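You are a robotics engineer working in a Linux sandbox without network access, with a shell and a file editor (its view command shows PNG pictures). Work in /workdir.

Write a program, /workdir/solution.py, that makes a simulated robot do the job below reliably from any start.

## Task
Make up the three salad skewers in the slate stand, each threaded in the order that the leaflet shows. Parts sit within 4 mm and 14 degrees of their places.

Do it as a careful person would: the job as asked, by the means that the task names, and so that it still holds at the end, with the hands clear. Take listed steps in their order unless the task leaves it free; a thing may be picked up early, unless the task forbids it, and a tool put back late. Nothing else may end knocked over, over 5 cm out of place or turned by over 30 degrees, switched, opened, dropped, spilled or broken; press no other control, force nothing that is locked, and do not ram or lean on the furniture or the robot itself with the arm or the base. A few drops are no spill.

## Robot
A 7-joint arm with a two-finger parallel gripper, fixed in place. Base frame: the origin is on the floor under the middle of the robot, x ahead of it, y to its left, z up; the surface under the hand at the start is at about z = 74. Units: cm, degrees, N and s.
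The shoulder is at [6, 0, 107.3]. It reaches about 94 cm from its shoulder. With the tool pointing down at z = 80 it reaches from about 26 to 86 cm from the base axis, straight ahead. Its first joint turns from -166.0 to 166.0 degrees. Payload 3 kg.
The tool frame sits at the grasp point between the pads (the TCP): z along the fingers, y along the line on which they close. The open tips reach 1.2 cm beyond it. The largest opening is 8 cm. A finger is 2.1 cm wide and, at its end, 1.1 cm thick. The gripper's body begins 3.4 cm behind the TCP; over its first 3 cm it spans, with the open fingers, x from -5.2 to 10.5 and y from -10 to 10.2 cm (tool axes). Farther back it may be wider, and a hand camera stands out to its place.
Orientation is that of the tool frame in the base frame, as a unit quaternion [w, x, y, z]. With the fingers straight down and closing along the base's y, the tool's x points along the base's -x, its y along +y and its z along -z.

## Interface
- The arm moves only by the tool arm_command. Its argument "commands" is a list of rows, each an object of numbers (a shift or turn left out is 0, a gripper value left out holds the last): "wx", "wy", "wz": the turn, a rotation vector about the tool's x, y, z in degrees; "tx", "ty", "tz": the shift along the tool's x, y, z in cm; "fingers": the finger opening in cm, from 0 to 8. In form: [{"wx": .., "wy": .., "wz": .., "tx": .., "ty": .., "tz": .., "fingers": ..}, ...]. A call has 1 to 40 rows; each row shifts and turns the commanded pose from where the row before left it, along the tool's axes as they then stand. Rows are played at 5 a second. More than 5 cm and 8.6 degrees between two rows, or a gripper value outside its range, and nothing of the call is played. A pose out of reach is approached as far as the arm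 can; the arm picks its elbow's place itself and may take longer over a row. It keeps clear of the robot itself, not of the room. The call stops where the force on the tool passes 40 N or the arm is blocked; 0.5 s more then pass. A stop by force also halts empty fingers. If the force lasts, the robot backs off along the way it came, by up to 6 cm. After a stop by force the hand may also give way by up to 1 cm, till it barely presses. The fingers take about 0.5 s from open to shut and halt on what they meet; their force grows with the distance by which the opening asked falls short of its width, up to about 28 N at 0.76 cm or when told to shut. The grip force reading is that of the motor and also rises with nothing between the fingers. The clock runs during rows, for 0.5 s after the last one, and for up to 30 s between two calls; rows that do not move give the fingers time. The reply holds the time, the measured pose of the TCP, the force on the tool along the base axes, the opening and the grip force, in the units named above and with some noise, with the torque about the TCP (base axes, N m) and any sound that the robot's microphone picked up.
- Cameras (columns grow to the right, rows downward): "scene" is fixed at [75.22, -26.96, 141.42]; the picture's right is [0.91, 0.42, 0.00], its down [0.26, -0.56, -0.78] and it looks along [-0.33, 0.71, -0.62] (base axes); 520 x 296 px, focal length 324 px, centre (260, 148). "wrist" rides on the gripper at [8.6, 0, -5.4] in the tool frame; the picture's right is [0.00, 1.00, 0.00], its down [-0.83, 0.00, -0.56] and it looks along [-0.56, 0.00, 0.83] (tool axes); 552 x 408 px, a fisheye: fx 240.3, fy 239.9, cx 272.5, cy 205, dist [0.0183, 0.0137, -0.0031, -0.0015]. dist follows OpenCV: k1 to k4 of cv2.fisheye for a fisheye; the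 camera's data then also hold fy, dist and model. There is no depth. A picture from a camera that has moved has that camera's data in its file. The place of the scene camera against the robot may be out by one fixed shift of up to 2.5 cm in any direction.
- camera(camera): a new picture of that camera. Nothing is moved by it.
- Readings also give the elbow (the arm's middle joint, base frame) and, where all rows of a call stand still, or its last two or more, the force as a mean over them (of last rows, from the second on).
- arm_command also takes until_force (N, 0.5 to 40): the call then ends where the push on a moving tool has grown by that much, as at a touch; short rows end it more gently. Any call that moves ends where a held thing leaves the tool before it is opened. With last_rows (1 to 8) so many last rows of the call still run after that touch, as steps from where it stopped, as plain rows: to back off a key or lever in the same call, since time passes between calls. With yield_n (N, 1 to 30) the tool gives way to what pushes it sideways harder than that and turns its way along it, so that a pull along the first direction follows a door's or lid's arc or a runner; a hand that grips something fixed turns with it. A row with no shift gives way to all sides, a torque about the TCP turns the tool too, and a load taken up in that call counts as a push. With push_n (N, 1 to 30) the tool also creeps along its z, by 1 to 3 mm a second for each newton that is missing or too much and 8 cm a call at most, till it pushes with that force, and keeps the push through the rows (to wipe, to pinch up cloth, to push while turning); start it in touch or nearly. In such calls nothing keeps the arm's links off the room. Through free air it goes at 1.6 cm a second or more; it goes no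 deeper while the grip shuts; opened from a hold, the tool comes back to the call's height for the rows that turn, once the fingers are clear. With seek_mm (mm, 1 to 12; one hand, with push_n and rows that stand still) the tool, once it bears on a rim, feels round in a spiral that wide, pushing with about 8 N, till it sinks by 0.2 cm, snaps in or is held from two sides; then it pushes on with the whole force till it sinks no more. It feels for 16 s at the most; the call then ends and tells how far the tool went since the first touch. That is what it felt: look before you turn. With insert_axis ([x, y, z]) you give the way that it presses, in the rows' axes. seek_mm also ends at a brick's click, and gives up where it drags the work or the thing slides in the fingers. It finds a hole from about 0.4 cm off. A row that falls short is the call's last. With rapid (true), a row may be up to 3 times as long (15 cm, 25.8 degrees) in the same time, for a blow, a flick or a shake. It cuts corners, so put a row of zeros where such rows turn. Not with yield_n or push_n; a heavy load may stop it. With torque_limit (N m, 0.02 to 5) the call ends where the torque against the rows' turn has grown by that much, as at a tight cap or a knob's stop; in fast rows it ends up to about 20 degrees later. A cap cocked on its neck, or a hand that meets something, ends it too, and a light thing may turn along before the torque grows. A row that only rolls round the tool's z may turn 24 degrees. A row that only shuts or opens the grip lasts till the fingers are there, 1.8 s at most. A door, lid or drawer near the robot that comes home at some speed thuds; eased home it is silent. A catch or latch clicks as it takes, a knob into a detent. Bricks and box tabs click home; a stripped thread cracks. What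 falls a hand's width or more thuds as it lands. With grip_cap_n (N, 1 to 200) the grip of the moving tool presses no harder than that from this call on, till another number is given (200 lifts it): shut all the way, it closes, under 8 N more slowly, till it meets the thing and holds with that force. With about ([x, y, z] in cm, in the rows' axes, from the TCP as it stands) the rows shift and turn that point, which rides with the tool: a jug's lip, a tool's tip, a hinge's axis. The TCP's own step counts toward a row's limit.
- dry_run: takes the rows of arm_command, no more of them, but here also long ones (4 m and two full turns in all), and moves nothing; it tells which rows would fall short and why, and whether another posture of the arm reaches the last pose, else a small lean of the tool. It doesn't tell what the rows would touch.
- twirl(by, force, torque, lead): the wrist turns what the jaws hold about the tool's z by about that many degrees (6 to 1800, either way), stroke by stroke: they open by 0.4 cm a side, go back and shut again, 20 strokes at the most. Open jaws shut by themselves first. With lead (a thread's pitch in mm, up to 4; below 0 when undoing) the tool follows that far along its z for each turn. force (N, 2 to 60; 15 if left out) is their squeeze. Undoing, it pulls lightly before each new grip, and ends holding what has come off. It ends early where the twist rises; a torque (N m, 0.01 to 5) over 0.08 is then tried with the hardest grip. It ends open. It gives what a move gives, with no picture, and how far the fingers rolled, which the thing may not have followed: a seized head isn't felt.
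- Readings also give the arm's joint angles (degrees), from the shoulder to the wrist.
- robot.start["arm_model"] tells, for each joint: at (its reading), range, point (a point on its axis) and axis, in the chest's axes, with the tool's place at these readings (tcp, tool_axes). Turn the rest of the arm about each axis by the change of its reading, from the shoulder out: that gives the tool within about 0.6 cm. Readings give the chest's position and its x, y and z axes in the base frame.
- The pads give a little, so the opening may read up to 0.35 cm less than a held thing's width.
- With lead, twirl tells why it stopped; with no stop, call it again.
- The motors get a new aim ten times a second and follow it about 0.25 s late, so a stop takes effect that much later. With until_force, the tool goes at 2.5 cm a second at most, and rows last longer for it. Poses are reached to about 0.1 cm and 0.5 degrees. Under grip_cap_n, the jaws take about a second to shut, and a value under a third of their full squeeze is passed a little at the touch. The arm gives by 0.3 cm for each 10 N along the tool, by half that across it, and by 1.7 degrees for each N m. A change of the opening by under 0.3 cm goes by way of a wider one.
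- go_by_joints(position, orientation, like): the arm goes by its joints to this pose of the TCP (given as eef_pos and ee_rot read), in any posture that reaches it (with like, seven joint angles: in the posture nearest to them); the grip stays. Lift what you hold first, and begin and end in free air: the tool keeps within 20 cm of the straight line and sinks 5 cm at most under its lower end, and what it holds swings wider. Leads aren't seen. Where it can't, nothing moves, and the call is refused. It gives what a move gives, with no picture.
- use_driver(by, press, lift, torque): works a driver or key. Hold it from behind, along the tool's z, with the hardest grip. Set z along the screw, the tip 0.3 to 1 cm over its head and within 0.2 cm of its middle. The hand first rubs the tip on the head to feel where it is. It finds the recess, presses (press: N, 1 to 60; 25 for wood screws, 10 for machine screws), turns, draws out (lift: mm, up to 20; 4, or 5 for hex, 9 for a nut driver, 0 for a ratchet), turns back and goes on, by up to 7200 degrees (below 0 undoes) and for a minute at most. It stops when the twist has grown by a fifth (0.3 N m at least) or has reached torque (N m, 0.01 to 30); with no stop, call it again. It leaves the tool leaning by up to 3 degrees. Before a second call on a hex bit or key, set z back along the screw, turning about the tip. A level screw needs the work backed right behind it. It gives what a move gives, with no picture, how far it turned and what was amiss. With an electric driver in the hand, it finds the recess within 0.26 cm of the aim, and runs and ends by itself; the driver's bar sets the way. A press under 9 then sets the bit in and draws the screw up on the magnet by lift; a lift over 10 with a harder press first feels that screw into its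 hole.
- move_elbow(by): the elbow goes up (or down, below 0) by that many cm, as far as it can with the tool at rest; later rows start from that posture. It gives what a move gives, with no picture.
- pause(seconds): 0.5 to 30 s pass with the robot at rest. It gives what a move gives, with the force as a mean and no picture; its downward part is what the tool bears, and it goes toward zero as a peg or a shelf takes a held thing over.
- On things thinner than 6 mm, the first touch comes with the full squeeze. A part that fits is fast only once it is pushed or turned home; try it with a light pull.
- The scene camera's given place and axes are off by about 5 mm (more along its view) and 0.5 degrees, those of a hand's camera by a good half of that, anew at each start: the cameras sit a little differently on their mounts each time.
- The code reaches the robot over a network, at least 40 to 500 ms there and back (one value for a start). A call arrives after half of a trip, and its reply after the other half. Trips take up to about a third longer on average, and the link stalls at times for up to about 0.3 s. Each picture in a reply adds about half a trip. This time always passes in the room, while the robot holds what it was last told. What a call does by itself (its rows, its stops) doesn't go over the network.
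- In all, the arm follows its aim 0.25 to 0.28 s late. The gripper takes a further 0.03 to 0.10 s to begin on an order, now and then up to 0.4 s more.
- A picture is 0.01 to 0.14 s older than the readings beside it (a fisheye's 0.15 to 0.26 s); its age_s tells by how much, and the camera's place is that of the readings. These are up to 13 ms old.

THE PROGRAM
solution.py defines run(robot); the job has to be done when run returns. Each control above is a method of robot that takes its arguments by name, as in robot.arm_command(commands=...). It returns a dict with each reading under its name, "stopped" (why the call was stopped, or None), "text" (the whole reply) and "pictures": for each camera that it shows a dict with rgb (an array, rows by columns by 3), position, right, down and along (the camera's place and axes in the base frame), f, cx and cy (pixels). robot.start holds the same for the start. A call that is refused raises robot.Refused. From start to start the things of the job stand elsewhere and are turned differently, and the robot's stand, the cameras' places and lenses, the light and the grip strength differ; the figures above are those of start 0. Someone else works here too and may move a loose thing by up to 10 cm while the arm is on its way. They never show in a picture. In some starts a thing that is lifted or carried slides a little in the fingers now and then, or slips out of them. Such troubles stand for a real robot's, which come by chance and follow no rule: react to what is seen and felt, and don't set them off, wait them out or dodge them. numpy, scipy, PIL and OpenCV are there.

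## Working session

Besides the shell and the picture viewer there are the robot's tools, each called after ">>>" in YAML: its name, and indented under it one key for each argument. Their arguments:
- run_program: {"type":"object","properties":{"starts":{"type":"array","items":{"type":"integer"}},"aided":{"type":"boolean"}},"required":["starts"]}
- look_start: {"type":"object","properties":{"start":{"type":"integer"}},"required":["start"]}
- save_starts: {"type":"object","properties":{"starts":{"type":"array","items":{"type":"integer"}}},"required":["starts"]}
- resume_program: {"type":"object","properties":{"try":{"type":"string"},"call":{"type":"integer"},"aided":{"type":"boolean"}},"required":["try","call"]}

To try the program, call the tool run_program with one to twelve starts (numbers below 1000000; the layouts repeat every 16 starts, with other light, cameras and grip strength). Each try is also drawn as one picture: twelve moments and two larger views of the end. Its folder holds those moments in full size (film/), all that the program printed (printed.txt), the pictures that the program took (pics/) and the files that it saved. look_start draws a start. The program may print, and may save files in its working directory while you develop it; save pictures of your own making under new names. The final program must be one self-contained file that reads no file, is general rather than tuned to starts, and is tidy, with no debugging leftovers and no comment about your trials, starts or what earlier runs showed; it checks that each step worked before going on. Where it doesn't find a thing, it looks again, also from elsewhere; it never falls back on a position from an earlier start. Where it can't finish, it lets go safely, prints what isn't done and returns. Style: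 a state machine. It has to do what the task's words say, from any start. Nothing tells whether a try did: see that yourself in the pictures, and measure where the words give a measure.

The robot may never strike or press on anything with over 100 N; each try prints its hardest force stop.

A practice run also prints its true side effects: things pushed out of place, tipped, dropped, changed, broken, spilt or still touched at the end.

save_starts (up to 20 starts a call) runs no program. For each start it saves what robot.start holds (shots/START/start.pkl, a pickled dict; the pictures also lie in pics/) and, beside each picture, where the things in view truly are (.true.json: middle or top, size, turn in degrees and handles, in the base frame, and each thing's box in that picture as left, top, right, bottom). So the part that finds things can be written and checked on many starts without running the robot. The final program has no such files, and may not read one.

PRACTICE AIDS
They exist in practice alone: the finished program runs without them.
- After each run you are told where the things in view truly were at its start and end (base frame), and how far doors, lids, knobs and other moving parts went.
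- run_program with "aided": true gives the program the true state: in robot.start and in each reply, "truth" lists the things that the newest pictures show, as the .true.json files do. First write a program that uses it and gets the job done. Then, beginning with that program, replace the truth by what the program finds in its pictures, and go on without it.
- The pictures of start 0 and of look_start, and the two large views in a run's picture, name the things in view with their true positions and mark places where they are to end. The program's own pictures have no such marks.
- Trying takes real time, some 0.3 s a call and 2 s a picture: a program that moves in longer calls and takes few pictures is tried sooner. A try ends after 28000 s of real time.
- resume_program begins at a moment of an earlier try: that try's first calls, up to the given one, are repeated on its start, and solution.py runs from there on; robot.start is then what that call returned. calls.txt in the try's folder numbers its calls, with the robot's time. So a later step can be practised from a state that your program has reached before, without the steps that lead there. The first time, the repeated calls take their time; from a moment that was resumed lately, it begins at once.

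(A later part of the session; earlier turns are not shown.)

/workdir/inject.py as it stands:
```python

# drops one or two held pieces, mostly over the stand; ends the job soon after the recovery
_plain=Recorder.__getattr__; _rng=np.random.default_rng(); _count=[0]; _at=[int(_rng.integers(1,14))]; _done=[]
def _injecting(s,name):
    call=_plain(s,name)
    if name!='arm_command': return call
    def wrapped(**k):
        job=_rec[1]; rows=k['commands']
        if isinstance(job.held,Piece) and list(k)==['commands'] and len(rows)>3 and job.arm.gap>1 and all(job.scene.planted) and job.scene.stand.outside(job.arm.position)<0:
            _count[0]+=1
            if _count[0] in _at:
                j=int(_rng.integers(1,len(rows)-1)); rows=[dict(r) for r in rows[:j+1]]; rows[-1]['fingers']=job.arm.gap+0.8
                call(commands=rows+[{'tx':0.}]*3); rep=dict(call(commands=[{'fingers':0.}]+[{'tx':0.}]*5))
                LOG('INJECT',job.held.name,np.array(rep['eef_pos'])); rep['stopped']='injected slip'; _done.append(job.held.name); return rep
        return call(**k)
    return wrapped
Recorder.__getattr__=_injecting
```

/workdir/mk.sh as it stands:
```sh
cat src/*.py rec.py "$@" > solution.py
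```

```bash
cd /workdir && cat src/e_arm.py src/f_plan.py
```

```text
# ---------------------------------------------------------------- poses, reach and clearance
# A pose is (x, y, z, yaw, pitch): the fingers point down, the hand camera looks towards yaw,
# and pitch leans the fingers that way. Arrays of poses have one pose in a row.

SHOULDER = np.array([6.0, 0.0, 107.3])
UPPER_ARM, FOREARM = 32.7, 39.3
WRIST_BACK, WRIST_ASIDE = 20.7, 8.8
NEAREST, REACH, FULL_STRETCH = 24.0, 70.5, 72.0     # from the shoulder to the wrist
YAW_RANGE = (-95.0, 185.0)          # counted from the direction in which the arm points
CLEAR_Z = COUNTER_Z + 30.0          # at which the hand is above all things
CAMERA_PLACE = np.array([8.6, 0.0, -5.4])
CAMERA_SIGHT = unit([-0.56, 0.0, 0.83])

BODY_BALLS = np.array(                                                  # x, y, z and radius in the tool frame
    [(0, y, -7.5, 5.3) for y in (-5.7, 5.7)] + [(0, y, -6.7, 3.3) for y in (-1.5, 0, 1.5)]      # housing
    + [(x, y, -4.4, 1.0) for x in (-1.2, 1.2) for y in (-9, -1.5, 0, 1.5, 9)]                   # its face
    + [(x, 0, z, 1.8) for x in (4, 6.3, 8.8) for z in (-5.6, -8.0)]                             # camera
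    + [(-3.6, y, z, 1.8) for y in (-0.7, 0.7) for z in (-5.4, -7.5)]                            # box on its back
    + [(x, -7.5, -13, 2.6) for x in (-1.3, 1.3)] + [(0, 8.5, -11.3, 2.0)]                       # handle and plug
    + [(0, 0, z, 4.7) for z in (-12, -16, -20)])                                                # last link


def pose(position, yaw, pitch=0.0):
    position = np.asarray(position, float)
    angles = [np.broadcast_to(a, position.shape[:-1])[..., None] for a in (yaw, pitch)]
    return np.concatenate([position, *angles], -1)


def raised(poses, height):
    return poses + height * np.eye(5)[2]


def tool_axes(yaw, pitch):
    yaw, pitch = np.broadcast_arrays(np.asarray(yaw, float), np.radians(pitch))
    y = heading(yaw + 90)
    z = heading(yaw) * np.sin(pitch)[..., None] - UP * np.cos(pitch)[..., None]
    return np.stack([np.cross(y, z), y, z], -1)


def pose_with(point, target, yaw, pitch):
    """The poses that bring a point of the tool frame to a target."""
    offset = (tool_axes(yaw, pitch) @ np.asarray(point, float)[..., None])[..., 0]
    return unwound(pose(target - offset, yaw, pitch))


def azimuth(poses):
    return np.degrees(np.arctan2(poses[..., 1] - SHOULDER[1], poses[..., 0] - SHOULDER[0]))


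def unwound(poses):
    """The same poses, with the yaw at which the last joint is nearest the middle of its range."""
    middle = azimuth(poses) + np.mean(YAW_RANGE)
    return pose(poses[..., :3], middle + wrap(poses[..., 3] - middle), poses[..., 4])


def wrist_of(poses):
    """The wrist's place, and the forearm's dip below the level, with the elbow up."""
    z = tool_axes(poses[..., 3], poses[..., 4])[..., 2]
    flange = poses[..., :3] - WRIST_BACK * z
    inward = -heading(azimuth(flange))
    wrist = flange + WRIST_ASIDE * unit(inward - z * (inward * z).sum(-1, keepdims=True))
    length = norm(wrist - SHOULDER)
    cosine = (FOREARM ** 2 + length ** 2 - UPPER_ARM ** 2) / (2 * FOREARM * length)
    dip = np.arccos(np.clip(cosine, -1, 1)) + np.arcsin((SHOULDER - wrist)[..., 2] / length)
    return wrist, np.degrees(dip) + 12


def stretch(poses):
    return norm(wrist_of(poses)[0] - SHOULDER)


def wrist_bend(poses):
    """The angle by which the hand points further down than the forearm; the wrist can flip over near 0."""
    wrist, dip = wrist_of(poses)
    z = tool_axes(poses[..., 3], poses[..., 4])[..., 2]
    return np.degrees(np.arctan2(-z[..., 2], (z * heading(azimuth(wrist))).sum(-1))) - dip


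def reachable(poses):
    length, turned = stretch(poses), poses[..., 3] - azimuth(poses)
    return ((length > NEAREST) & (length < FULL_STRETCH) & (wrist_bend(poses) > 3)
            & (turned > YAW_RANGE[0]) & (turned < YAW_RANGE[1]))


def within_reach(poses, slack=1.5):
    """The same poses, moved in or out if they are at or beyond an end of the arm's reach."""
    length = stretch(poses)
    excess = length - np.clip(length, NEAREST + slack, REACH - slack)
    return pose(poses[..., :3] - 1.05 * excess[..., None] * heading(azimuth(poses)), poses[..., 3], poses[..., 4])


def looking_at(target, yaw, pitch, distance):
    return within_reach(pose_with(CAMERA_PLACE + distance * CAMERA_SIGHT, target, yaw, pitch))


def finger_points(*openings):
    """Points on the fingers, as balls without a radius; each opening may be an array."""
    thickness = {1.2: 1.1, 0.0: 1.2, -1.5: 1.9, -3.0: 2.6}
    shut = np.array([(x, side * out * thick, z, 0.0) for side in (-1, 1) for x in (-1.05, 0, 1.05)
                     for z, thick in thickness.items() for out in (0.001, 1)])
    apart = np.sign(shut) * [0, 0.5, 0, 0]
    return np.concatenate([shut + apart * np.asarray(opening)[..., None, None] for opening in openings], -2)


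def ball_clearance(centres, radii, solids, floor=COUNTER_Z):
    room = centres[..., 2] - floor - radii
    low, high = centres.reshape(-1, 3).min(0), centres.reshape(-1, 3).max(0)
    for solid in solids:
        if solid.distance((low + high) / 2) < norm(high - low) / 2 + np.max(radii) + 3:
            room = np.minimum(room, solid.distance(centres) - radii)
    return room.min(-1)


def tool_clearance(poses, balls, solids, floor=COUNTER_Z):
    """The least distance from balls (x, y, z, radius) of the tool frame to the floor and the solids."""
    centres = poses[:, None, :3] + balls[..., :3] @ tool_axes(poses[:, 3], poses[:, 4]).transpose(0, 2, 1)
    return ball_clearance(centres, balls[..., 3], solids, floor)


def body_clearance(poses, solids):
    """The same for the gripper's body, the camera, the wrist and the forearm."""
    wrist, dip = wrist_of(poses)
    dip = np.radians(dip)[:, None]
    back = UP * np.sin(dip) - heading(azimuth(wrist)) * np.cos(dip)
    side = heading(azimuth(wrist) + 90)
    centres = np.stack([wrist + a * back + b * side for a in (0, 6, 12, 20) for b in (-7, -2.5, 2.5, 7)], 1)
    return np.minimum(tool_clearance(poses, BODY_BALLS, solids), ball_clearance(centres, 5.3, solids))


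def poses_between(a, b, step, turn_step):
    """Poses from a (left out) to b; the first and the last step are short."""
    n = int(np.ceil(max(norm((b - a)[:3]) / step, norm((b - a)[3:]) / turn_step, 1e-6)))
    shares = np.r_[0.5, np.ones(n - 1), 0.5] if n > 1 else np.ones(1)
    return a + (b - a) * (np.cumsum(shares) / shares.sum())[:, None]


# ---------------------------------------------------------------- the robot

class Trouble(Exception):
    """A step did not work out."""


class Arm:
    def __init__(self, robot):
        self.robot = robot
        self.mount = np.zeros(6)
        self.read(robot.start)

    def read(self, reply):
        w, x, y, z = reply["ee_rot"]
        self.position = np.array(reply["eef_pos"], float)
        self.axes = Rotation.from_quat([x, y, z, w]).as_matrix()
        self.gap = reply["finger_gap"]
        self.joints = np.array(reply["joint angles"], float)
        expected = azimuth(self.position) - self.joints[6]
        yaw = expected + wrap(bearing(self.axes[:, 1]) - 90 - expected)
        pitch = np.degrees(np.arctan2(self.axes[:, 2] @ heading(yaw), -self.axes[2, 2]))
        self.pose = pose(self.position, yaw, pitch)

    def play(self, rows, **options):
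        """Play rows; gives the reason if they were stopped."""
        for first in range(0, len(rows), 40):
            reply = self.robot.arm_command(commands=rows[first:first + 40], **options)
            self.read(reply)
            if reply["stopped"]:
                return reply["stopped"]
        return None

    def rows_along(self, way, step=4.6, turn_step=8.0):
        rows, position, axes = [], self.position, self.axes
        for a, b in zip([self.pose, *way], way):
            for p in poses_between(a, b, step, turn_step):
                next_axes = tool_axes(p[3], p[4])
                spin = np.degrees(Rotation.from_matrix(axes.T @ next_axes).as_rotvec())
                spin *= min(1.0, 1.06 * turn_step / (norm(spin) + 1e-9))
                values = np.r_[(p[:3] - position) @ axes, spin]
                rows.append(dict(zip(("tx", "ty", "tz", "wx", "wy", "wz"), map(float, values))))
                position, axes = p[:3], axes @ turn(spin)
        return rows

    def follow(self, way, step=4.6, opening=None):
        rows = self.rows_along(way, step) + [{"tx": 0.0}] * 2
        if opening is not None:
            rows[0]["fingers"] = float(opening)
        stopped = self.play(rows)
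        if stopped:
            raise Trouble(f"a move was stopped: {stopped}")
        if norm((self.pose - way[-1]) / [1.5, 1.5, 1.5, 3, 3]) > 1:
            raise Trouble("a move fell short")

    def can_follow(self, way):
        return "would fall short" not in self.robot.dry_run(commands=self.rows_along(way, 15.0, 25.0)[:40])

    def shift(self, by, step=2.0, **options):
        """Go straight without turning; gives the reason if it was stopped."""
        n = int(np.ceil(norm(by) / step + 1e-6))
        row = dict(zip(("tx", "ty", "tz"), map(float, by @ self.axes / n)))
        return self.play([row] * n, **options)

    def rise(self, z):
        """Go straight up to a height, as far as the arm can."""
        if self.position[2] < z:
            self.shift((z - self.position[2]) * UP)

    def raise_elbow(self):
        """Bring the elbow back on top if it has swung aside."""
        if abs(self.joints[2]) > 25:
            with contextlib.suppress(self.robot.Refused):
                self.read(self.robot.move_elbow(by=20))

    def untwist(self):
        """Take up the plain posture, high over the counter, if the wrist or the shoulder has flipped over."""
        if max(abs(self.joints[2]), abs(self.joints[4])) > 100:
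            self.rise(CLEAR_Z)
            yaw = float(azimuth(self.pose))
            x, y, z, w = Rotation.from_matrix(tool_axes(yaw, 0.0)).as_quat().tolist()
            self.read(self.robot.go_by_joints(position=at_height(SHOULDER + 42 * heading(yaw), CLEAR_Z).tolist(),
                                              orientation=[w, x, y, z], like=[yaw, -15, 0, 140, 0, 55, 0]))

    def place(self, point):
        """Where a point of the tool frame is now."""
        return self.position + self.axes @ point

    def in_world(self, thing):
        return moved(thing, self.position, self.axes)

    def in_hand(self, thing):
        """A thing in the tool frame, centred between the fingers."""
        middle = (thing.middle - self.position) @ self.axes
        return replace(thing, middle=middle * [1, 0, 1], axes=self.axes.T @ thing.axes)

    def trim(self, target, point=np.zeros(3), within=0.05):
        """Bring a point of the tool frame exactly to a target close by."""
        for _ in range(7):
            error = target - self.place(point)
            if norm(error[:2]) < within and abs(error[2]) < 2 * within:
                return
            if self.shift(error, 0.5):
                raise Trouble("the hand met something")

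    def grip(self, opening, force=200):
        self.play([{"fingers": float(opening)}, {"tx": 0.0}, {"tx": 0.0}], grip_cap_n=force)

    def look(self):
        return View(self.robot.camera(camera="wrist")["pictures"]["wrist"], self.mount, self.gap)


# ---------------------------------------------------------------- what is known of the counter

class Scene:
    def __init__(self):
        self.stand = self.board = self.holder = self.leaflet = None
        self.spare = []                     # skewers in the holder
        self.planted = [None] * 3           # skewers in the stand, from the left
        self.stacks = [[], [], []]          # the pieces on each of them
        self.approved = [False] * 3         # whether each was seen to be complete and upright
        self.loose = []                     # pieces that lie about

    def is_mapped(self):
        return all((self.stand, self.board, self.holder, self.leaflet))

    def socket(self, index):
        return replace(self.stand, top=self.stand.point((index - 1) * SOCKET_PITCH))

    def seat(self, index, name):
        """Where the next piece comes to rest on a skewer."""
        length = HANDLE_LENGTH + sum(piece.kind.height for piece in self.stacks[index]) + KINDS[name].height / 2
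        return Piece(name, self.planted[index].point(length), turn(self.stand.yaw * UP))

    def is_cramped(self, piece):
        """Whether the skewers, once they stand, leave the hand little room at a loose piece."""
        return replace(self.stand, size=(2 * SOCKET_PITCH, 0.0)).outside(piece.middle) < 9.0

    def platforms(self):
        return self.board, self.stand, self.holder

    def screens(self):
        """What can hide a piece that lies about."""
        blocks = [block.solid(0.3) for block in (self.stand, self.holder) if block]
        stacked = [piece.solid() for stack in self.stacks for piece in stack]
        return blocks + stacked + ([self.leaflet] if self.leaflet else [])

    def wanted(self):
        """How many pieces of each kind are still to be threaded."""
        return collections.Counter(layer[index] for index, stack in enumerate(self.stacks) for layer in LAYERS[len(stack):])

    def likely(self):
        """The loose pieces that are plainly there, and as many doubtful ones as are still wanted."""
        wanted = self.wanted()
        for piece in sorted(self.loose, key=lambda piece: piece.doubt):
            if piece.doubt < (0.42 if wanted[piece.name] > 0 else 0.2):
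                wanted[piece.name] -= 1
                yield piece

    def lacking(self):
        return self.wanted() - collections.Counter(piece.name for piece in self.likely())

    def things(self, without=None):
        """All that stands on the counter but the board."""
        rods = [skewer.solid() for skewer in self.spare + self.planted if skewer and skewer is not without]
        return self.screens() + rods + [piece for piece in self.likely() if piece is not without]

    def solids(self, without=None):
        return self.things(without) + ([self.board.solid(np.array([0.25, 0.25, 0.0]))] if self.board else [])

    def note(self, seen, target):
        """Take in what a close look at a target shows around it; the stand's reflection looks like an olive."""
        unconfirmed = [old for old in self.loose if old is not target]
        for piece in seen:
            same = [old for old in self.loose if old.name == piece.name and norm(old.middle - piece.middle) < 1.5]
            mirrored = piece.name == "olive" and min(self.stand.outside(piece.middle), self.holder.outside(piece.middle)) < 4
            if not same and not mirrored and not is_perched(piece) and piece.doubt < 0.4:
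                self.loose.append(replace(piece, tries=1))
            for old in same[:1]:
                if old in unconfirmed and old.doubt > 0 and piece.doubt < 0.3:
                    old.middle = piece.middle
            unconfirmed = [old for old in unconfirmed if old not in same]
        for old in unconfirmed:
            if norm(old.middle - target.middle) < 4 and old.doubt > 0.2:
                old.doubt += 0.1

    def make_room(self, piece):
        """Correct the rough places of neighbours that seem to overlap a measured piece."""
        for other in self.loose:
            apart, least = at_height(other.middle - piece.middle, 0), other.kind.radius + piece.kind.radius
            if other is not piece and norm(apart) < least:
                other.middle = other.middle + unit(apart) * (least - norm(apart))

    def rested(self, piece):
        """Where a measured piece is if it doesn't reach into what it lies on."""
        points = piece.surface()
        return piece.middle + np.clip((floor_height(points, self.platforms(), 0.3) - points[:, 2]).max(), 0, 0.3) * UP

    def spot(self, views, middle, half, perched=False):
        """The pieces that the views show on the counter and the board; if perched, also on the stand and the holder."""
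        platforms = self.platforms() if perched else [self.board]
        found = spot_pieces(views, middle, self.stand.yaw, half, platforms, self.screens())
        return [Piece(name, place, doubt=1 - score) for name, place, score in found]


def is_perched(piece):
    """Whether a piece lies on the stand or the holder."""
    return piece.middle[2] > COUNTER_Z + STAND_SIZE[2]


# ---------------------------------------------------------------- plans

YAWS = np.arange(0, 360, 15.0)
PITCHES = np.arange(-50, 31, 5.0)   # at which the fingertips reach the counter before the body does
THREADING_PITCH = (-26.0, 6.0)      # at which the camera sees both the held piece's bore and the rod
RIGHTS_ITSELF = 14.0                # a piece that is set down leaning by no more than this


def route(here, goal, solids, load):
    """Up, across and down, as low as is clear; None if there is no such way."""
    for z in np.arange(max(here[2], goal[2]), 114, 2.0):
        a, b = (within_reach(raised(p, z - p[2]), 0) for p in (here, goal))
        line = np.linspace(a, b, 9)
        direct = np.allclose(within_reach(line, 0), line, atol=0.2) and wrist_bend(line).min() > 2
        way = [a, b] if direct else [a, *within_reach(pose(line[::2, :3], line[::2, 3]), 4), b]
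        path = np.vstack([way[0], *(poses_between(p, q, 1.5, 6) for p, q in zip(way, way[1:]))])
        if min(body_clearance(path, solids).min(), tool_clearance(path, load, solids).min()) > 1.2:
            return [p for p, q in zip(way + [goal], [here] + way) if norm(p - q) > 0.01] or [goal]
    return None


def strain(poses, here, solids):
    """The cost of poses for long turns, tight room and a stretched arm; infinite where they are no good."""
    room, length = body_clearance(poses, solids), stretch(poses)
    cost = (np.abs(poses[:, 3] - here[3]) / 200 + 2 * ramp(room, 2.0, 0.3) + 60 * ramp(room, 0.3, -0.1)
            + ramp(wrist_bend(poses), 15, 3) + ramp(length, REACH - 3, REACH) + 8 * ramp(length, REACH, FULL_STRETCH))
    return np.where(reachable(poses) & (room > -0.1), cost, np.inf)


def ranked(poses, costs, count=8):
    """The indices of the cheapest poses that differ from each other."""
    costs, best = costs.copy(), []
    while len(best) < count and len(costs) and np.isfinite(costs.min()):
        best.append(costs.argmin())
        costs[norm((poses - poses[best[-1]]) / [3, 3, 3, 10, 4]) < 1] = np.inf
    return best


def lookouts(scene, here, target, taken):
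    """Poses for a close look at a target, best first, from other sides than the views taken."""
    poses = np.vstack([looking_at(target, YAWS, pitch, distance)
                       for pitch, distance in ((20, 15), (5, 13), (-10, 15), (-25, 15), (20, 24), (0, 26), (-20, 26))])
    axes = tool_axes(poses[:, 3], poses[:, 4])
    eyes = poses[:, :3] + axes @ CAMERA_PLACE
    sight = unit(target - eyes)
    steepness = 0.78 if len(taken) < 2 else 0.62
    cost = strain(poses, here, scene.solids()) + norm(target - eyes) / 4 + 10 * np.abs(sight[:, 2] + steepness)
    if taken:
        sides = np.array([bearing(target - view.origin) for view in taken])
        apart = np.abs(wrap(np.degrees(np.arctan2(sight[:, 1], sight[:, 0]))[:, None] - sides)).min(1)
        cost += np.where(apart < 90, ((90 - apart) / 30) ** 2, (apart - 90) / 20)
    hidden = [any(screen.hides(target - 0.7 * UP, eye) for screen in scene.screens()) for eye in eyes]
    clear = (tool_clearance(poses, finger_points(8), scene.solids()) > 1.5) & (body_clearance(poses, scene.solids()) > 1.5)
    seen_at = (sight[:, None] @ axes)[:, 0]
    off_centre = np.degrees(norm(seen_at - CAMERA_SIGHT))
    cost[~clear | (seen_at[:, 0] < -0.68) | (off_centre > 28)] = np.inf
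    return poses[ranked(poses, cost + off_centre / 15 + 10 * np.array(hidden))]


@dataclass
class Grasp:
    pose: np.ndarray
    opening: float
    put_pitch: float        # at which the piece is set down first; NaN if it can go straight to its skewer
    square: bool            # if not, the piece will turn between the fingers


def fingertip_drop(pitch):
    """How far the fingertips reach below the TCP."""
    return 1.2 * np.cos(np.radians(pitch)) + 1.05 * np.abs(np.sin(np.radians(pitch)))


def grasp_yaws(piece):
    """Yaws for a grasp, and by how much the fingers are then askew to the piece's flat faces."""
    yaws = np.arange(0, 360, 5.0)
    if piece.kind.shape == "cube":
        return bearing(piece.axes[:, np.abs(piece.axes[2]).argmin()]) + yaws, np.abs(wrap(yaws, 90))
    if piece.tilt < 8:
        return yaws, 0 * yaws
    return bearing(piece.bore) + yaws, np.abs(wrap(yaws, 90)) * (piece.kind.shape == "disc")


def grasps(scene, here, piece):
    """Ways to take a piece, best first: to thread it, to set it upright, or only to get it into the open."""
    kind = piece.kind
    has_flanks = kind.shape == "cube" or (kind.shape == "disc" and piece.tilt < 8)
    deepest = 0.65 + kind.height / 2 if has_flanks else 1.0
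    yaws, askews = grasp_yaws(piece)
    side, play, pitch, x, z = combinations(np.flatnonzero(askews <= 30), (1.2, 0.6), PITCHES, span(0.6, 0.2),
                                           np.arange(0, deepest + 0.01, 0.1))
    yaw, askew, width = yaws[side], askews[side], piece.width(heading(yaws + 90))[side]
    place = np.stack([x, 0 * x, z], -1)
    poses = pose_with(place, piece.middle, yaw, pitch)
    bore = piece.bore @ tool_axes(yaw, pitch)
    put = np.clip(upright_pitch(bore), PITCHES[0], PITCHES[-1])
    down = tool_axes(yaw, put)[:, 2]
    lean = np.degrees(np.arccos(np.minimum(np.abs((down * bore).sum(1)), 1)))
    fall = fingertip_drop(put) + 0.1 - kind.height / 2 + (down * place).sum(1)
    square = (askew == 0) & (width < 2 * kind.radius + 0.25)
    direct = square & (piece.tilt < 8) & (pitch > THREADING_PITCH[0]) & (pitch < THREADING_PITCH[1])
    rights = square & (lean < RIGHTS_ITSELF)
    put = np.select([direct, rights], [np.nan, put], pitch)
    cost = np.select([direct, rights], [np.abs(pitch + 5) / 15, 8 + lean / 3 + 8 * np.maximum(fall, 0)],
                     24 + np.abs(pitch) / 15 + askew / 3 + 6 * ~square)
    cost += 2 * (z + np.abs(x) - play) + 6 * np.maximum(z - 1, 0) + 6 * np.maximum(np.abs(x) - 0.4, 0)
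    cost += np.abs(poses[:, 3] - here[3]) / 200
    usable = reachable(poses) & (poses[:, 2] - fingertip_drop(pitch) > piece.surface()[:, 2].min() - 0.1)

    things, solids = scene.things(without=piece), scene.solids(without=piece)
    totals = np.full(len(cost), np.inf)
    order = np.flatnonzero(usable)[cost[usable].argsort()]
    for first in range(0, len(order), 500):
        part = order[first:first + 500]
        if cost[part[0]] > totals.min() + 1:
            break
        fingers = finger_points(width[part], width[part] + play[part])
        free = tool_clearance(poses[part], fingers, solids) > 0.12
        if free.any():
            part, aside = part[free], tool_clearance(poses[part[free]], fingers[free], things, floor=0.0)
            totals[part] = cost[part] + 5 * ramp(aside, 1.0, 0.1) + strain(poses[part], here, solids)
    return [Grasp(poses[i], width[i] + play[i], put[i], square[i]) for i in ranked(poses, totals)]


def resting_poses(scene, here, held, pitch):
    """Poses that set a held piece down on an open part of the board, best first."""
    u, v, yaw = combinations(span(10, 2.5), span(10, 2.5), YAWS)
    spots = scene.board.point(u[:, None], v[:, None])
    piece = moved(held, np.zeros(3), tool_axes(0.0, pitch))
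    poses = pose_with(held.middle, spots, yaw, pitch)
    poses[:, 2] = scene.board.top[2] + max(-piece.surface()[:, 2].min(), fingertip_drop(pitch) + 0.05)
    room = ball_clearance(spots[:, None] + UP, 0.0, scene.things(), floor=0.0)
    cost = (strain(poses, here, scene.solids()) + 6 * ramp(room, 7, 2) + ramp(scene.board.outside(spots), -8, -4)
            + np.abs(norm((spots - SHOULDER)[:, :2]) - 55) / 6)
    cost[tool_clearance(poses, finger_points(2, 6), scene.things(), floor=0.0) < 1.0] = np.inf
    if piece.tilt > RIGHTS_ITSELF:          # it will still lie, so there must be room to tip it up afterwards
        tipping = [pose_with(0.6 * UP, spots + UP, yaw + bearing(piece.bore) + side, steep)
                   for side in (0, 180) for steep in PITCHES[[0, -1]]]
        cost += np.min([strain(grips, here, scene.solids()) for grips in tipping], 0).clip(max=20)
    return poses[ranked(poses, cost)]


def threading_depth(scene, level, seat):
    """How far a piece can be led down from the pose at which its lower face is level with the tip."""
    depths = np.arange(seat.kind.height + 0.8, TIP_Z - seat.middle[2] + seat.kind.height / 2 - 0.3, 0.1)
    clear = body_clearance(np.array([raised(level, -depth) for depth in depths]), scene.solids()) > 0.3
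    return depths[max(np.cumprod(clear).sum() - 1, 0)]
```

```bash
cd /workdir && cat src/b_stand.py src/d_fine.py; cat rec.py dbg.py
```

```text
# ---------------------------------------------------------------- the stand

def is_brass(rgb):
    h, s, v = hsv(rgb)
    return (h > 25) & (h < 62) & (s > 0.25) & (v > 70)


def is_slate(rgb):
    _, _, v = hsv(rgb)
    return (v < 135) & (rgb[..., 0] - rgb[..., 2] < 10)


def stand_at(middle, yaw):
    """The stand with its long axis pointing to the right, as seen from the robot."""
    if heading(yaw + 90) @ at_height(middle, 0) < 0:
        yaw += 180
    return Block(np.array(middle, float), wrap(yaw), STAND_SIZE)


def stand_match(view, stand):
    """How much of the slate is where it should be, times how little there is around it."""
    u, v = grid(span(11, 1), np.array([-2.9, -2.2, 2.2, 2.9]))
    top = stand.point(u, v)
    u, v = grid(span(11, 1), np.array([-7.5, 7.5]))
    around = stand.point(u, v)
    seen, seen_around = view.shows(top), view.shows(around)
    if seen.mean() < 0.6 or not seen_around.any():
        return 0.0
    slate = view.sample(top)[seen]
    lighter = view.sample(around)[seen_around].mean(-1) > 1.25 * np.median(slate.mean(-1))
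    return is_slate(slate).mean() * min(1.0, 1.5 * lighter.mean())


def find_stand(view, z):
    """The stand, from three brass plates in a row on slate; None if it doesn't show."""
    spots = []
    for pixels in blobs(is_brass(view.rgb) & view.shows_pixels(pixel_grid(view)), 3):
        points = view.on_level(pixels, z)
        if np.ptp(points, axis=0).max() < 6 and norm(points.mean(0)[:2]) < 110:
            spots.append(points.mean(0))
    best, best_score = None, 0.6
    for a, b in itertools.combinations(spots, 2):
        if abs(norm(a - b) - 2 * SOCKET_PITCH) > 1.5:
            continue
        middle = (a + b) / 2
        miss = min(norm(spot - middle) for spot in spots)
        if miss < 1.2:
            stand = stand_at(middle, bearing(b - a))
            score = stand_match(view, stand) - 0.1 * miss
            if score > best_score:
                best, best_score = stand, score
    return best


def pixel_grid(view):
    rows, cols = np.indices(view.raw.shape[:2])
    return np.stack([cols, rows], -1)


def plate_pixel(view, stand, socket):
    """Where the middle of an empty socket's plate shows in a view, or None."""
    u, v = grid(span(2.9, 0.04), span(2.3, 0.04))
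    points = stand.point((socket - 1) * SOCKET_PITCH + u, v)
    if not view.shows(points[::10, ::10]).all():
        return None
    red = view.sample(points, smooth=True)[..., 0]
    patches = blobs(red > np.percentile(red, (50, 93)).mean(), 500)
    if not patches:
        return None
    plate = np.zeros(red.shape, bool)
    plate[tuple(max(patches, key=len).T[::-1])] = True
    distance = ndimage.distance_transform_edt(~ndimage.binary_fill_holes(plate))
    level = (np.median(red[plate]) + np.median(red[(distance > 5) & (distance < 10)])) / 2
    plate = ndimage.binary_fill_holes((red > level) & (distance < 4))
    area = plate.sum() * 0.04 ** 2
    if not 0.8 < area / np.prod(PLATE_SIZE) < 1.25:
        return None
    return view.project(points[plate].mean(0))


def calibrate(views, stand):
    """Fit the camera's mount and the stand's place to the plates as seen from several sides."""
    def unpack(x):
        for view in views:
            view.correct(x[:6])
        return stand_at(x[6:9], x[9])

    def errors(x):
        block = unpack(x)
        misses = [view.project(block.point((k - 1) * SOCKET_PITCH)) - uv for view, k, uv in seen]
        return np.r_[np.ravel(misses) / 0.2, x[:6] / 0.3]

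    x = np.r_[np.zeros(6), stand.top, stand.yaw]
    for _ in range(3):
        block = unpack(x)
        seen = [(view, k, plate_pixel(view, block, k)) for view in views for k in range(3)]
        seen = [s for s in seen if s[2] is not None]
        if len(seen) < 2 * len(views):
            return None
        fit = least_squares(errors, x, loss="soft_l1")
        x = fit.x
    if np.median(np.abs(fit.fun[:-6])) > 2.0:
        return None
    return x[:6], unpack(x)


# ---------------------------------------------------------------- the exact lie of a piece

EDGE_RAYS = 60


@dataclass(eq=False)
class Piece:
    """A piece of food; the last column of axes runs along its bore."""
    name: str
    middle: np.ndarray
    axes: np.ndarray = field(default_factory=lambda: np.eye(3))
    doubt: float = 0.0              # that it is there at all, from 0 to 1
    tries: int = 0

    @property
    def kind(self):
        return KINDS[self.name]

    @property
    def bore(self):
        return self.axes[:, 2] * (1 if self.axes[2, 2] >= 0 else -1)

    @property
    def tilt(self):
        return float(np.degrees(np.arccos(min(self.bore[2], 1.0))))

    def surface(self):
        return self.middle + surface_points(self.kind) @ self.axes.T

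    def width(self, direction):
        return np.ptp(direction @ self.surface().T, axis=-1)

    def solid(self):
        kind = self.kind
        return Solid(self.middle, self.axes, np.array([kind.radius, kind.radius, kind.height / 2]))

    def distance(self, points):
        q = (points - self.middle) @ self.axes
        radius = norm(surface_points(self.kind)[:, :2]).max()
        d = np.stack([norm(q[..., :2]) - radius, np.abs(q[..., 2]) - self.kind.height / 2], -1)
        return norm(np.maximum(d, 0)) + np.minimum(d.max(-1), 0)

    def balls(self):
        return np.r_[self.middle, norm(surface_points(self.kind)).max()][None]

    def changed(self, by):
        return replace(self, middle=self.middle + by[:3], axes=turn(by[3:]) @ self.axes)


@functools.lru_cache
def surface_points(kind):
    if kind.shape == "cube":
        return np.array(list(itertools.product((-1, 1), repeat=3))) * kind.radius
    levels = np.array([-1, 1] if kind.shape == "disc" else [-1, -0.8, -0.55, -0.28, 0, 0.28, 0.55, 0.8, 1])
    radii = np.sqrt(kind.radius ** 2 - (kind.radius ** 2 - kind.end_radius ** 2) * levels ** 2)
    return np.vstack([r * heading(np.arange(0, 360, 15.0)) + level * kind.height / 2 * UP
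                      for r, level in zip(radii, levels)])


def upright_pitch(axis):
    """The pitch of the hand at which a line with this direction in the tool frame is upright."""
    return wrap(np.degrees(np.arctan2(axis[..., 0], axis[..., 2])), 180)


def axes_along(bore):
    side = unit(np.cross(bore, [0.62, 0.78, 0.09]))
    return np.stack([side, np.cross(bore, side), bore], -1)


def outside_outline(view, piece, pixels):
    """How many pixels each of these pixels lies outside the piece's outline in a view."""
    corners = view.project(piece.surface())
    corners = corners[cv2.convexHull(corners.astype(np.float32), returnPoints=False)[:, 0]]
    sides = unit(np.roll(corners, -1, 0) - corners)
    normals = np.c_[sides[:, 1], -sides[:, 0]]
    return (pixels @ normals.T - (corners * normals).sum(1)).max(1)


def edge_pixels(view, piece, leeway):
    """The piece's edge as the view shows it, within so many cm of the outline that is expected."""
    middle = view.project(piece.middle)
    per_cm = view.focal[0] / norm(piece.middle - view.origin)
    radii = np.arange(0, (1.8 * piece.kind.radius + leeway) * per_cm + 6, 0.5)
    rays = heading(np.arange(EDGE_RAYS) * 360.0 / EDGE_RAYS)[:, None, :2]
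    pixels = middle + rays * radii[:, None]
    tint = read_pixels(view.tint(piece.name), pixels)
    colour = np.log(read_pixels(view.rgb, pixels) + 25)
    step = norm(ndimage.gaussian_filter1d(colour, 1.2, axis=1, order=1))
    inner, outer = (ndimage.uniform_filter1d(np.roll(tint, shift, 1), 5, axis=1) for shift in (5, -5))
    near = np.abs(outside_outline(view, piece, pixels.reshape(-1, 2))).reshape(tint.shape) < leeway * per_cm
    strength = step * inner * (1 - 0.85 * outer) * near
    peak = strength.argmax(1)
    weights = (np.abs(np.arange(len(radii)) - peak[:, None]) <= 3) * step ** 2
    found = middle + rays[:, 0] * ((weights @ radii) / (weights.sum(1) + 1e-12))[:, None]
    return found[(strength.max(1) > 0.03) & view.shows_pixels(found)]


def bore_contrast(view, mouths, normals):
    """How much darker than all around it a view is at places where a bore may open."""
    ring = heading(np.arange(0, 360, 30.0))
    marks = np.vstack([0.38 * ring, 0.11 * ring[::2]])
    shade = np.log(view.sample(mouths[..., None, :] + marks @ np.swapaxes(axes_along(normals), -1, -2), view.hsv[2]) + 8)
    return shade[..., :12].reshape(shade.shape[:-1] + (4, 3)).mean(-1).min(-1) - shade[..., 12:].mean(-1)


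def facing_end(view, piece):
    """The mouth of the bore that is turned to the camera, its direction, and how squarely it is."""
    facing = piece.bore @ unit(view.origin - piece.middle)
    normal = piece.bore * np.sign(facing)
    return piece.middle + normal * piece.kind.height / 2, normal, abs(facing)


def bore_pixel(view, piece, leeway=0.35):
    """Where the bore's mouth shows, or None."""
    mouth, normal, facing = facing_end(view, piece)
    if facing < 0.25:
        return None
    u, v = grid(span(leeway, 0.035), span(leeway, 0.035))
    points = mouth + np.concatenate([u, v], -1) @ axes_along(normal)[:, :2].T
    contrast = bore_contrast(view, points, normal)
    if contrast.max() < 0.08:
        return None
    weights = np.maximum(contrast - 0.6 * contrast.max(), 0)
    return view.project(np.tensordot(weights, points, 2) / weights.sum())


def fitted(piece, views, edges, mouths, trust):
    """The piece moved to match edges and mouths; trust is how far each of its six values may be off."""
    def errors(x):
        moved = piece.changed(x * trust)
        parts = [outside_outline(view, moved, edge) / 1.2 for view, edge in zip(views, edges)]
        parts += [np.tile(view.project(facing_end(view, moved)[0]) - uv, 4) / 0.8
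                  for view, uv in zip(views, mouths) if uv is not None]
        return np.concatenate(parts + [x])

    trust = np.asarray(trust, float)
    fit = least_squares(errors, np.zeros(6), loss="cauchy", max_nfev=30, ftol=1e-4)
    return piece.changed(fit.x * trust), fit.cost


def likely_bore(views, piece):
    """The direction from a round piece's middle in which the views show a mouth most plainly."""
    k = np.arange(3000) + 0.5
    z = 1 - 2 * k / len(k)
    normals = heading(137.508 * k) * np.sqrt(1 - z * z)[:, None] + z[:, None] * UP
    scores = 0.0
    for view in views:
        facing = normals @ unit(view.origin - piece.middle)
        ends = normals * np.sign(facing)[:, None]
        contrast = bore_contrast(view, piece.middle + ends * piece.kind.height / 2, ends)
        scores = scores + np.clip(contrast - 0.1, -0.1, 0.5) * ramp(np.abs(facing), 0.15, 0.4)
    return normals[scores.argmax()]


def outline_match(view, piece, edge, within=1.6):
    """The share of a piece's outline along which the view shows its edge, within so many pixels."""
    return (np.abs(outside_outline(view, piece, edge)) < within).sum() / EDGE_RAYS


def bore_evidence(views, piece):
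    """From below 0 (views that face the bore show none) to 1 for each view that shows it plainly."""
    total = 0.0
    for view in views:
        mouth, normal, facing = facing_end(view, piece)
        if facing > 0.2:
            total += (np.clip(bore_contrast(view, mouth, normal), 0, 0.3) - 0.05) * 4 * ramp(facing, 0.2, 0.5)
    return total


def best_fit(views, starts, edges, trust, with_bore=False):
    results = []
    for start in starts:
        mouths = [bore_pixel(view, start) if with_bore else None for view in views]
        piece, cost = fitted(start, views, edges, mouths, trust)
        results.append((cost - (15 * bore_evidence(views, piece) if with_bore else 0), piece))
    return min(results, key=lambda result: result[0])[1]


def measure_upright(views, name, place, with_bore=True):
    """The piece near a place, if it stands with its bore upright; else None."""
    trust = (1, 1, 0.5, 0.01, 0.01, 45)
    starts = [Piece(name, place, turn(yaw * UP)) for yaw in ((0, 30, 60) if name == "cheese" else (0,))]
    piece = best_fit(views, starts, [edge_pixels(view, starts[0], 1.0) for view in views], trust)
    edges = [edge_pixels(view, piece, 0.35) for view in views]
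    piece = best_fit(views, [piece], edges, trust, with_bore)
    match = np.mean([outline_match(view, piece, edge) for view, edge in zip(views, edges)])
    if not with_bore:
        LOG("top match", float(match))
        return piece if match > 0.4 else None
    return piece if match > 0.62 and bore_evidence(views, piece) > 0.6 * len(views) else None


def measure_tilted(views, name, place):
    """The piece near a place, however it lies; None if the views show no such piece."""
    trust = (1, 1, 0.5, 45, 45, 45)
    flat = [turn(yaw * UP) for yaw in ((0, 30, 60) if name == "cheese" else (0,))]
    leaning = [turn(tilt * heading(yaw)) for tilt, yaws in ((90, range(0, 180, 45)), (40, range(0, 360, 90)))
               for yaw in yaws]
    edges = [edge_pixels(view, Piece(name, place), 1.3) for view in views]
    piece = best_fit(views, [Piece(name, place, axes) for axes in flat + leaning], edges, trust)
    edges = [edge_pixels(view, piece, 0.35) for view in views]
    piece = best_fit(views, [piece], edges, trust)
    if name == "cheese":
        guesses = [np.roll(piece.axes, k, 1) for k in range(3)]
    else:
        guesses = [piece.axes, axes_along(likely_bore(views, piece))]
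    piece = best_fit(views, [Piece(name, piece.middle, axes) for axes in guesses], edges, trust, with_bore=True)
    match = np.mean([outline_match(view, piece, edge) for view, edge in zip(views, edges)])
    return piece if match > 0.55 else None


def measure_held(view, piece):
    """A held piece, which may have slid along its bore, as a view in the tool's frame shows it; or None."""
    origin, level = np.zeros(3), turn(upright_pitch(piece.bore) * np.eye(3)[1])
    view, piece = view.relative_to(origin, level), moved(piece, origin, level.T)
    slid = [replace(piece, middle=piece.middle + slide * UP) for slide in np.arange(-0.1, 1.25, 0.1)]
    piece = max(slid, key=lambda guess: coverage(view, guess, 0.95) + outline_match(view, guess, edge_pixels(view, guess, 0.3)))
    piece, _ = fitted(piece, [view], [edge_pixels(view, piece, 0.3)], [bore_pixel(view, piece)], (0, 0.3, 0.3, 0, 0, 2))
    return moved(piece, origin, level) if coverage(view, piece) > 0.4 else None


def coverage(view, piece, scale=0.7):
    """The share of the view's pixels inside a piece's outline that have its colour."""
    points = piece.middle + scale * (piece.surface() - piece.middle)
    return float(view.sample(points, view.tint(piece.name)).mean())


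# ---------------------------------------------------------------- skewers

@dataclass(eq=False)
class Skewer:
    """The first column of axes runs across the flat handle, the last from the handle to the tip."""
    middle: np.ndarray
    axes: np.ndarray

    @classmethod
    def between(cls, foot, tip, flat):
        up = unit(tip - foot)
        flat = unit(flat - up * (flat @ up))
        return cls((foot + tip) / 2, np.stack([flat, np.cross(up, flat), up], -1))

    @classmethod
    def standing(cls, place, flat):
        return cls.between(at_height(place, FOOT_Z), at_height(place, TIP_Z), flat)

    def point(self, from_foot):
        return self.middle + (from_foot - SKEWER_LENGTH / 2) * self.axes[:, 2]

    @property
    def foot(self):
        return self.point(0.0)

    @property
    def tip(self):
        return self.point(SKEWER_LENGTH)

    def solid(self):
        return Solid(self.middle, self.axes, np.array([0.3, 0.3, SKEWER_LENGTH / 2]))

    def balls(self):
        """The room that it needs when carried, also if it slides down in the fingers."""
        return np.array([np.r_[self.point(length), 0.7] for length in np.arange(-1.5, SKEWER_LENGTH)])


def rod_likeness(strip, radius):
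    """For each pixel: how much an upright bar around it differs from both sides and has an edge on each."""
    def beside(image, shift):
        return np.roll(image, -shift, 1), np.roll(image, shift, 1)

    differs = np.minimum(*(norm(strip - side) for side in beside(strip, radius + 8)))
    edge = np.tanh(norm(ndimage.gaussian_filter(strip, (1.5, 1.5, 0), order=(0, 1, 0))) / 1.5)
    edged = np.mean(beside(edge, radius), 0) - np.mean(beside(edge, radius + 8), 0)
    return (ndimage.uniform_filter1d(np.tanh(differs / 20), 2 * radius + 1, axis=1) + edged) / 2


def rod_offsets(view, skewer, bare_from, screens):
    """A direction across the view, and how far that way the rod's foot and tip lie; None if no rod shows."""
    cell = 0.025
    side = unit(np.cross(skewer.axes[:, 2], view.origin - skewer.tip))
    lengths = np.arange(bare_from, SKEWER_LENGTH - 0.7, 0.1)
    line = skewer.point(lengths[:, None])
    seen = view.shows(line)
    for screen in screens:
        seen &= ~screen.hides(line, view.origin)
    if seen.sum() < 10:
        return None
    across = span(1.8, cell)
    strip = view.sample(line[seen, None] + across[:, None] * side, smooth=True)
    bar = rod_likeness(strip, round(ROD_RADIUS / cell))
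    foot, tip = grid(span(0.6, 0.05), span(1.2, cell))
    columns = (foot + (tip - foot) * lengths[seen] / SKEWER_LENGTH - across[0]) / cell
    scores = ndimage.map_coordinates(bar, np.broadcast_arrays(np.arange(len(bar)), columns), order=1).mean(-1)
    scores = scores - np.median(scores) - 0.25 * foot[..., 0] ** 2
    if scores.max() < 0.15:
        return None
    weights = np.maximum(scores - 0.9 * scores.max(), 0)[..., None]
    return side, np.array([(weights * end).sum() for end in (foot, tip)]) / weights.sum()


def measure_skewer(views, skewer, bare_from, screens):
    """A standing skewer as two views from different sides show it; None if one of them doesn't."""
    for _ in range(2):
        found = [rod_offsets(view, skewer, bare_from, hiding) for view, hiding in zip(views, screens)]
        if any(f is None for f in found):
            return None
        sides, offsets = (np.array(column) for column in zip(*found))
        foot, tip = np.c_[np.linalg.lstsq(sides[:, :2], offsets, rcond=None)[0].T, np.zeros(2)]
        skewer = Skewer.between(skewer.foot + foot, skewer.tip + tip, skewer.axes[:, 0])
    return skewer


def skewer_through(views, skewer, stack):
    """A skewer with little bare rod, from the place of its top piece; None if that doesn't tell."""
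    top = len(stack) > 2 and measure_upright(views, stack[-1].name, stack[-1].middle, with_bore=False)
    if not top or norm(top.middle - stack[-1].middle) > 0.8:
        return None
    return Skewer.between(skewer.foot, skewer.foot + SKEWER_LENGTH * unit(top.middle - skewer.foot), skewer.axes[:, 0])


def measure_held_skewer(view, skewer):
    """A held skewer as a view in the tool's frame shows it; None if it doesn't."""
    found = rod_offsets(view, skewer, 0.5, ())
    if not found:
        return None
    side, offsets = found
    return replace(skewer, middle=skewer.middle + offsets.mean() * side)


import pickle as _pickle
class Recorder:
    def __init__(s, robot):
        s._r=robot; s.start=robot.start; s.Refused=robot.Refused; s.log=[('start',{},s._strip(robot.start))]; s.truth=robot.start.get('truth'); s.last=robot.start
    def _strip(s,rep):
        return dict(rep)
    def __getattr__(s,name):
        f=getattr(s._r,name)
        def call(**k):
            rep=f(**k); s.log.append((name,k,s._strip(rep))); s.last=rep
            if rep.get('truth') is not None: s.truth=rep['truth']
            return rep
        return call
    def save(s):
        out=[]
        for n,k,rep in s.log:
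            rep=dict(rep); rep['pictures']={c:{a:b for a,b in p.items() if a!='rgb'} for c,p in (rep.get('pictures') or {}).items()}
            out.append((n,k,rep))
        _pickle.dump(out,open('log.pkl','wb'))


np.set_printoptions(precision=2,suppress=True,linewidth=200)
_n=[0]; _lines=[]; _rec=[None,None]; _snap=[]
def LOG(*a):
    r=_rec[0]
    _lines.append('[%d p%d] '%(len(r.log)-1,sum(l[0]=='camera' for l in r.log))+' '.join('%.2f'%x if isinstance(x,float) else str(x) for x in a))
_print=print
def print(*a):
    LOG('!!',*a); j=_rec[1]; _snap.append((len(_rec[0].log)-1,copy.deepcopy(dict(scene=vars(j.scene),held=j.held,target=j.target,pose=j.arm.pose,socket=j.socket)))); _n[0]+=1
    if _n[0]<=2 or a[0][:3] in('Not','The'): _print('[%d]'%(len(_rec[0].log)-1),*[str(x)[:90] for x in a],_n[0])
def run(robot):
    import traceback
    robot=Recorder(robot); _rec[0]=robot
    job=Job(robot); _rec[1]=job
    try: job.run()
    except Exception: _print(traceback.format_exc()[-1500:])
    open('dbg.txt','w').write('\n'.join(_lines)+'\n'); robot.save()
    sc=job.scene
    def plain(x):
        if isinstance(x,(Piece,Skewer,Block,Solid)): return ('@',type(x).__name__,{k:plain(v) for k,v in vars(x).items()})
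        if isinstance(x,dict): return {k:plain(v) for k,v in x.items()}
        if isinstance(x,list): return [plain(v) for v in x]
        return x
    _pickle.dump({i:plain(d) for i,d in _snap},open('snap.pkl','wb'))
    _pickle.dump(dict(mount=job.arm.mount,blocks=[b and (b.top,b.yaw) for b in (sc.stand,sc.board,sc.holder)]),open('meta.pkl','wb'))
```

```bash
cd /workdir && sh mk.sh dbg.py inject.py && python -c "import solution"
```

```text
(no output)
```

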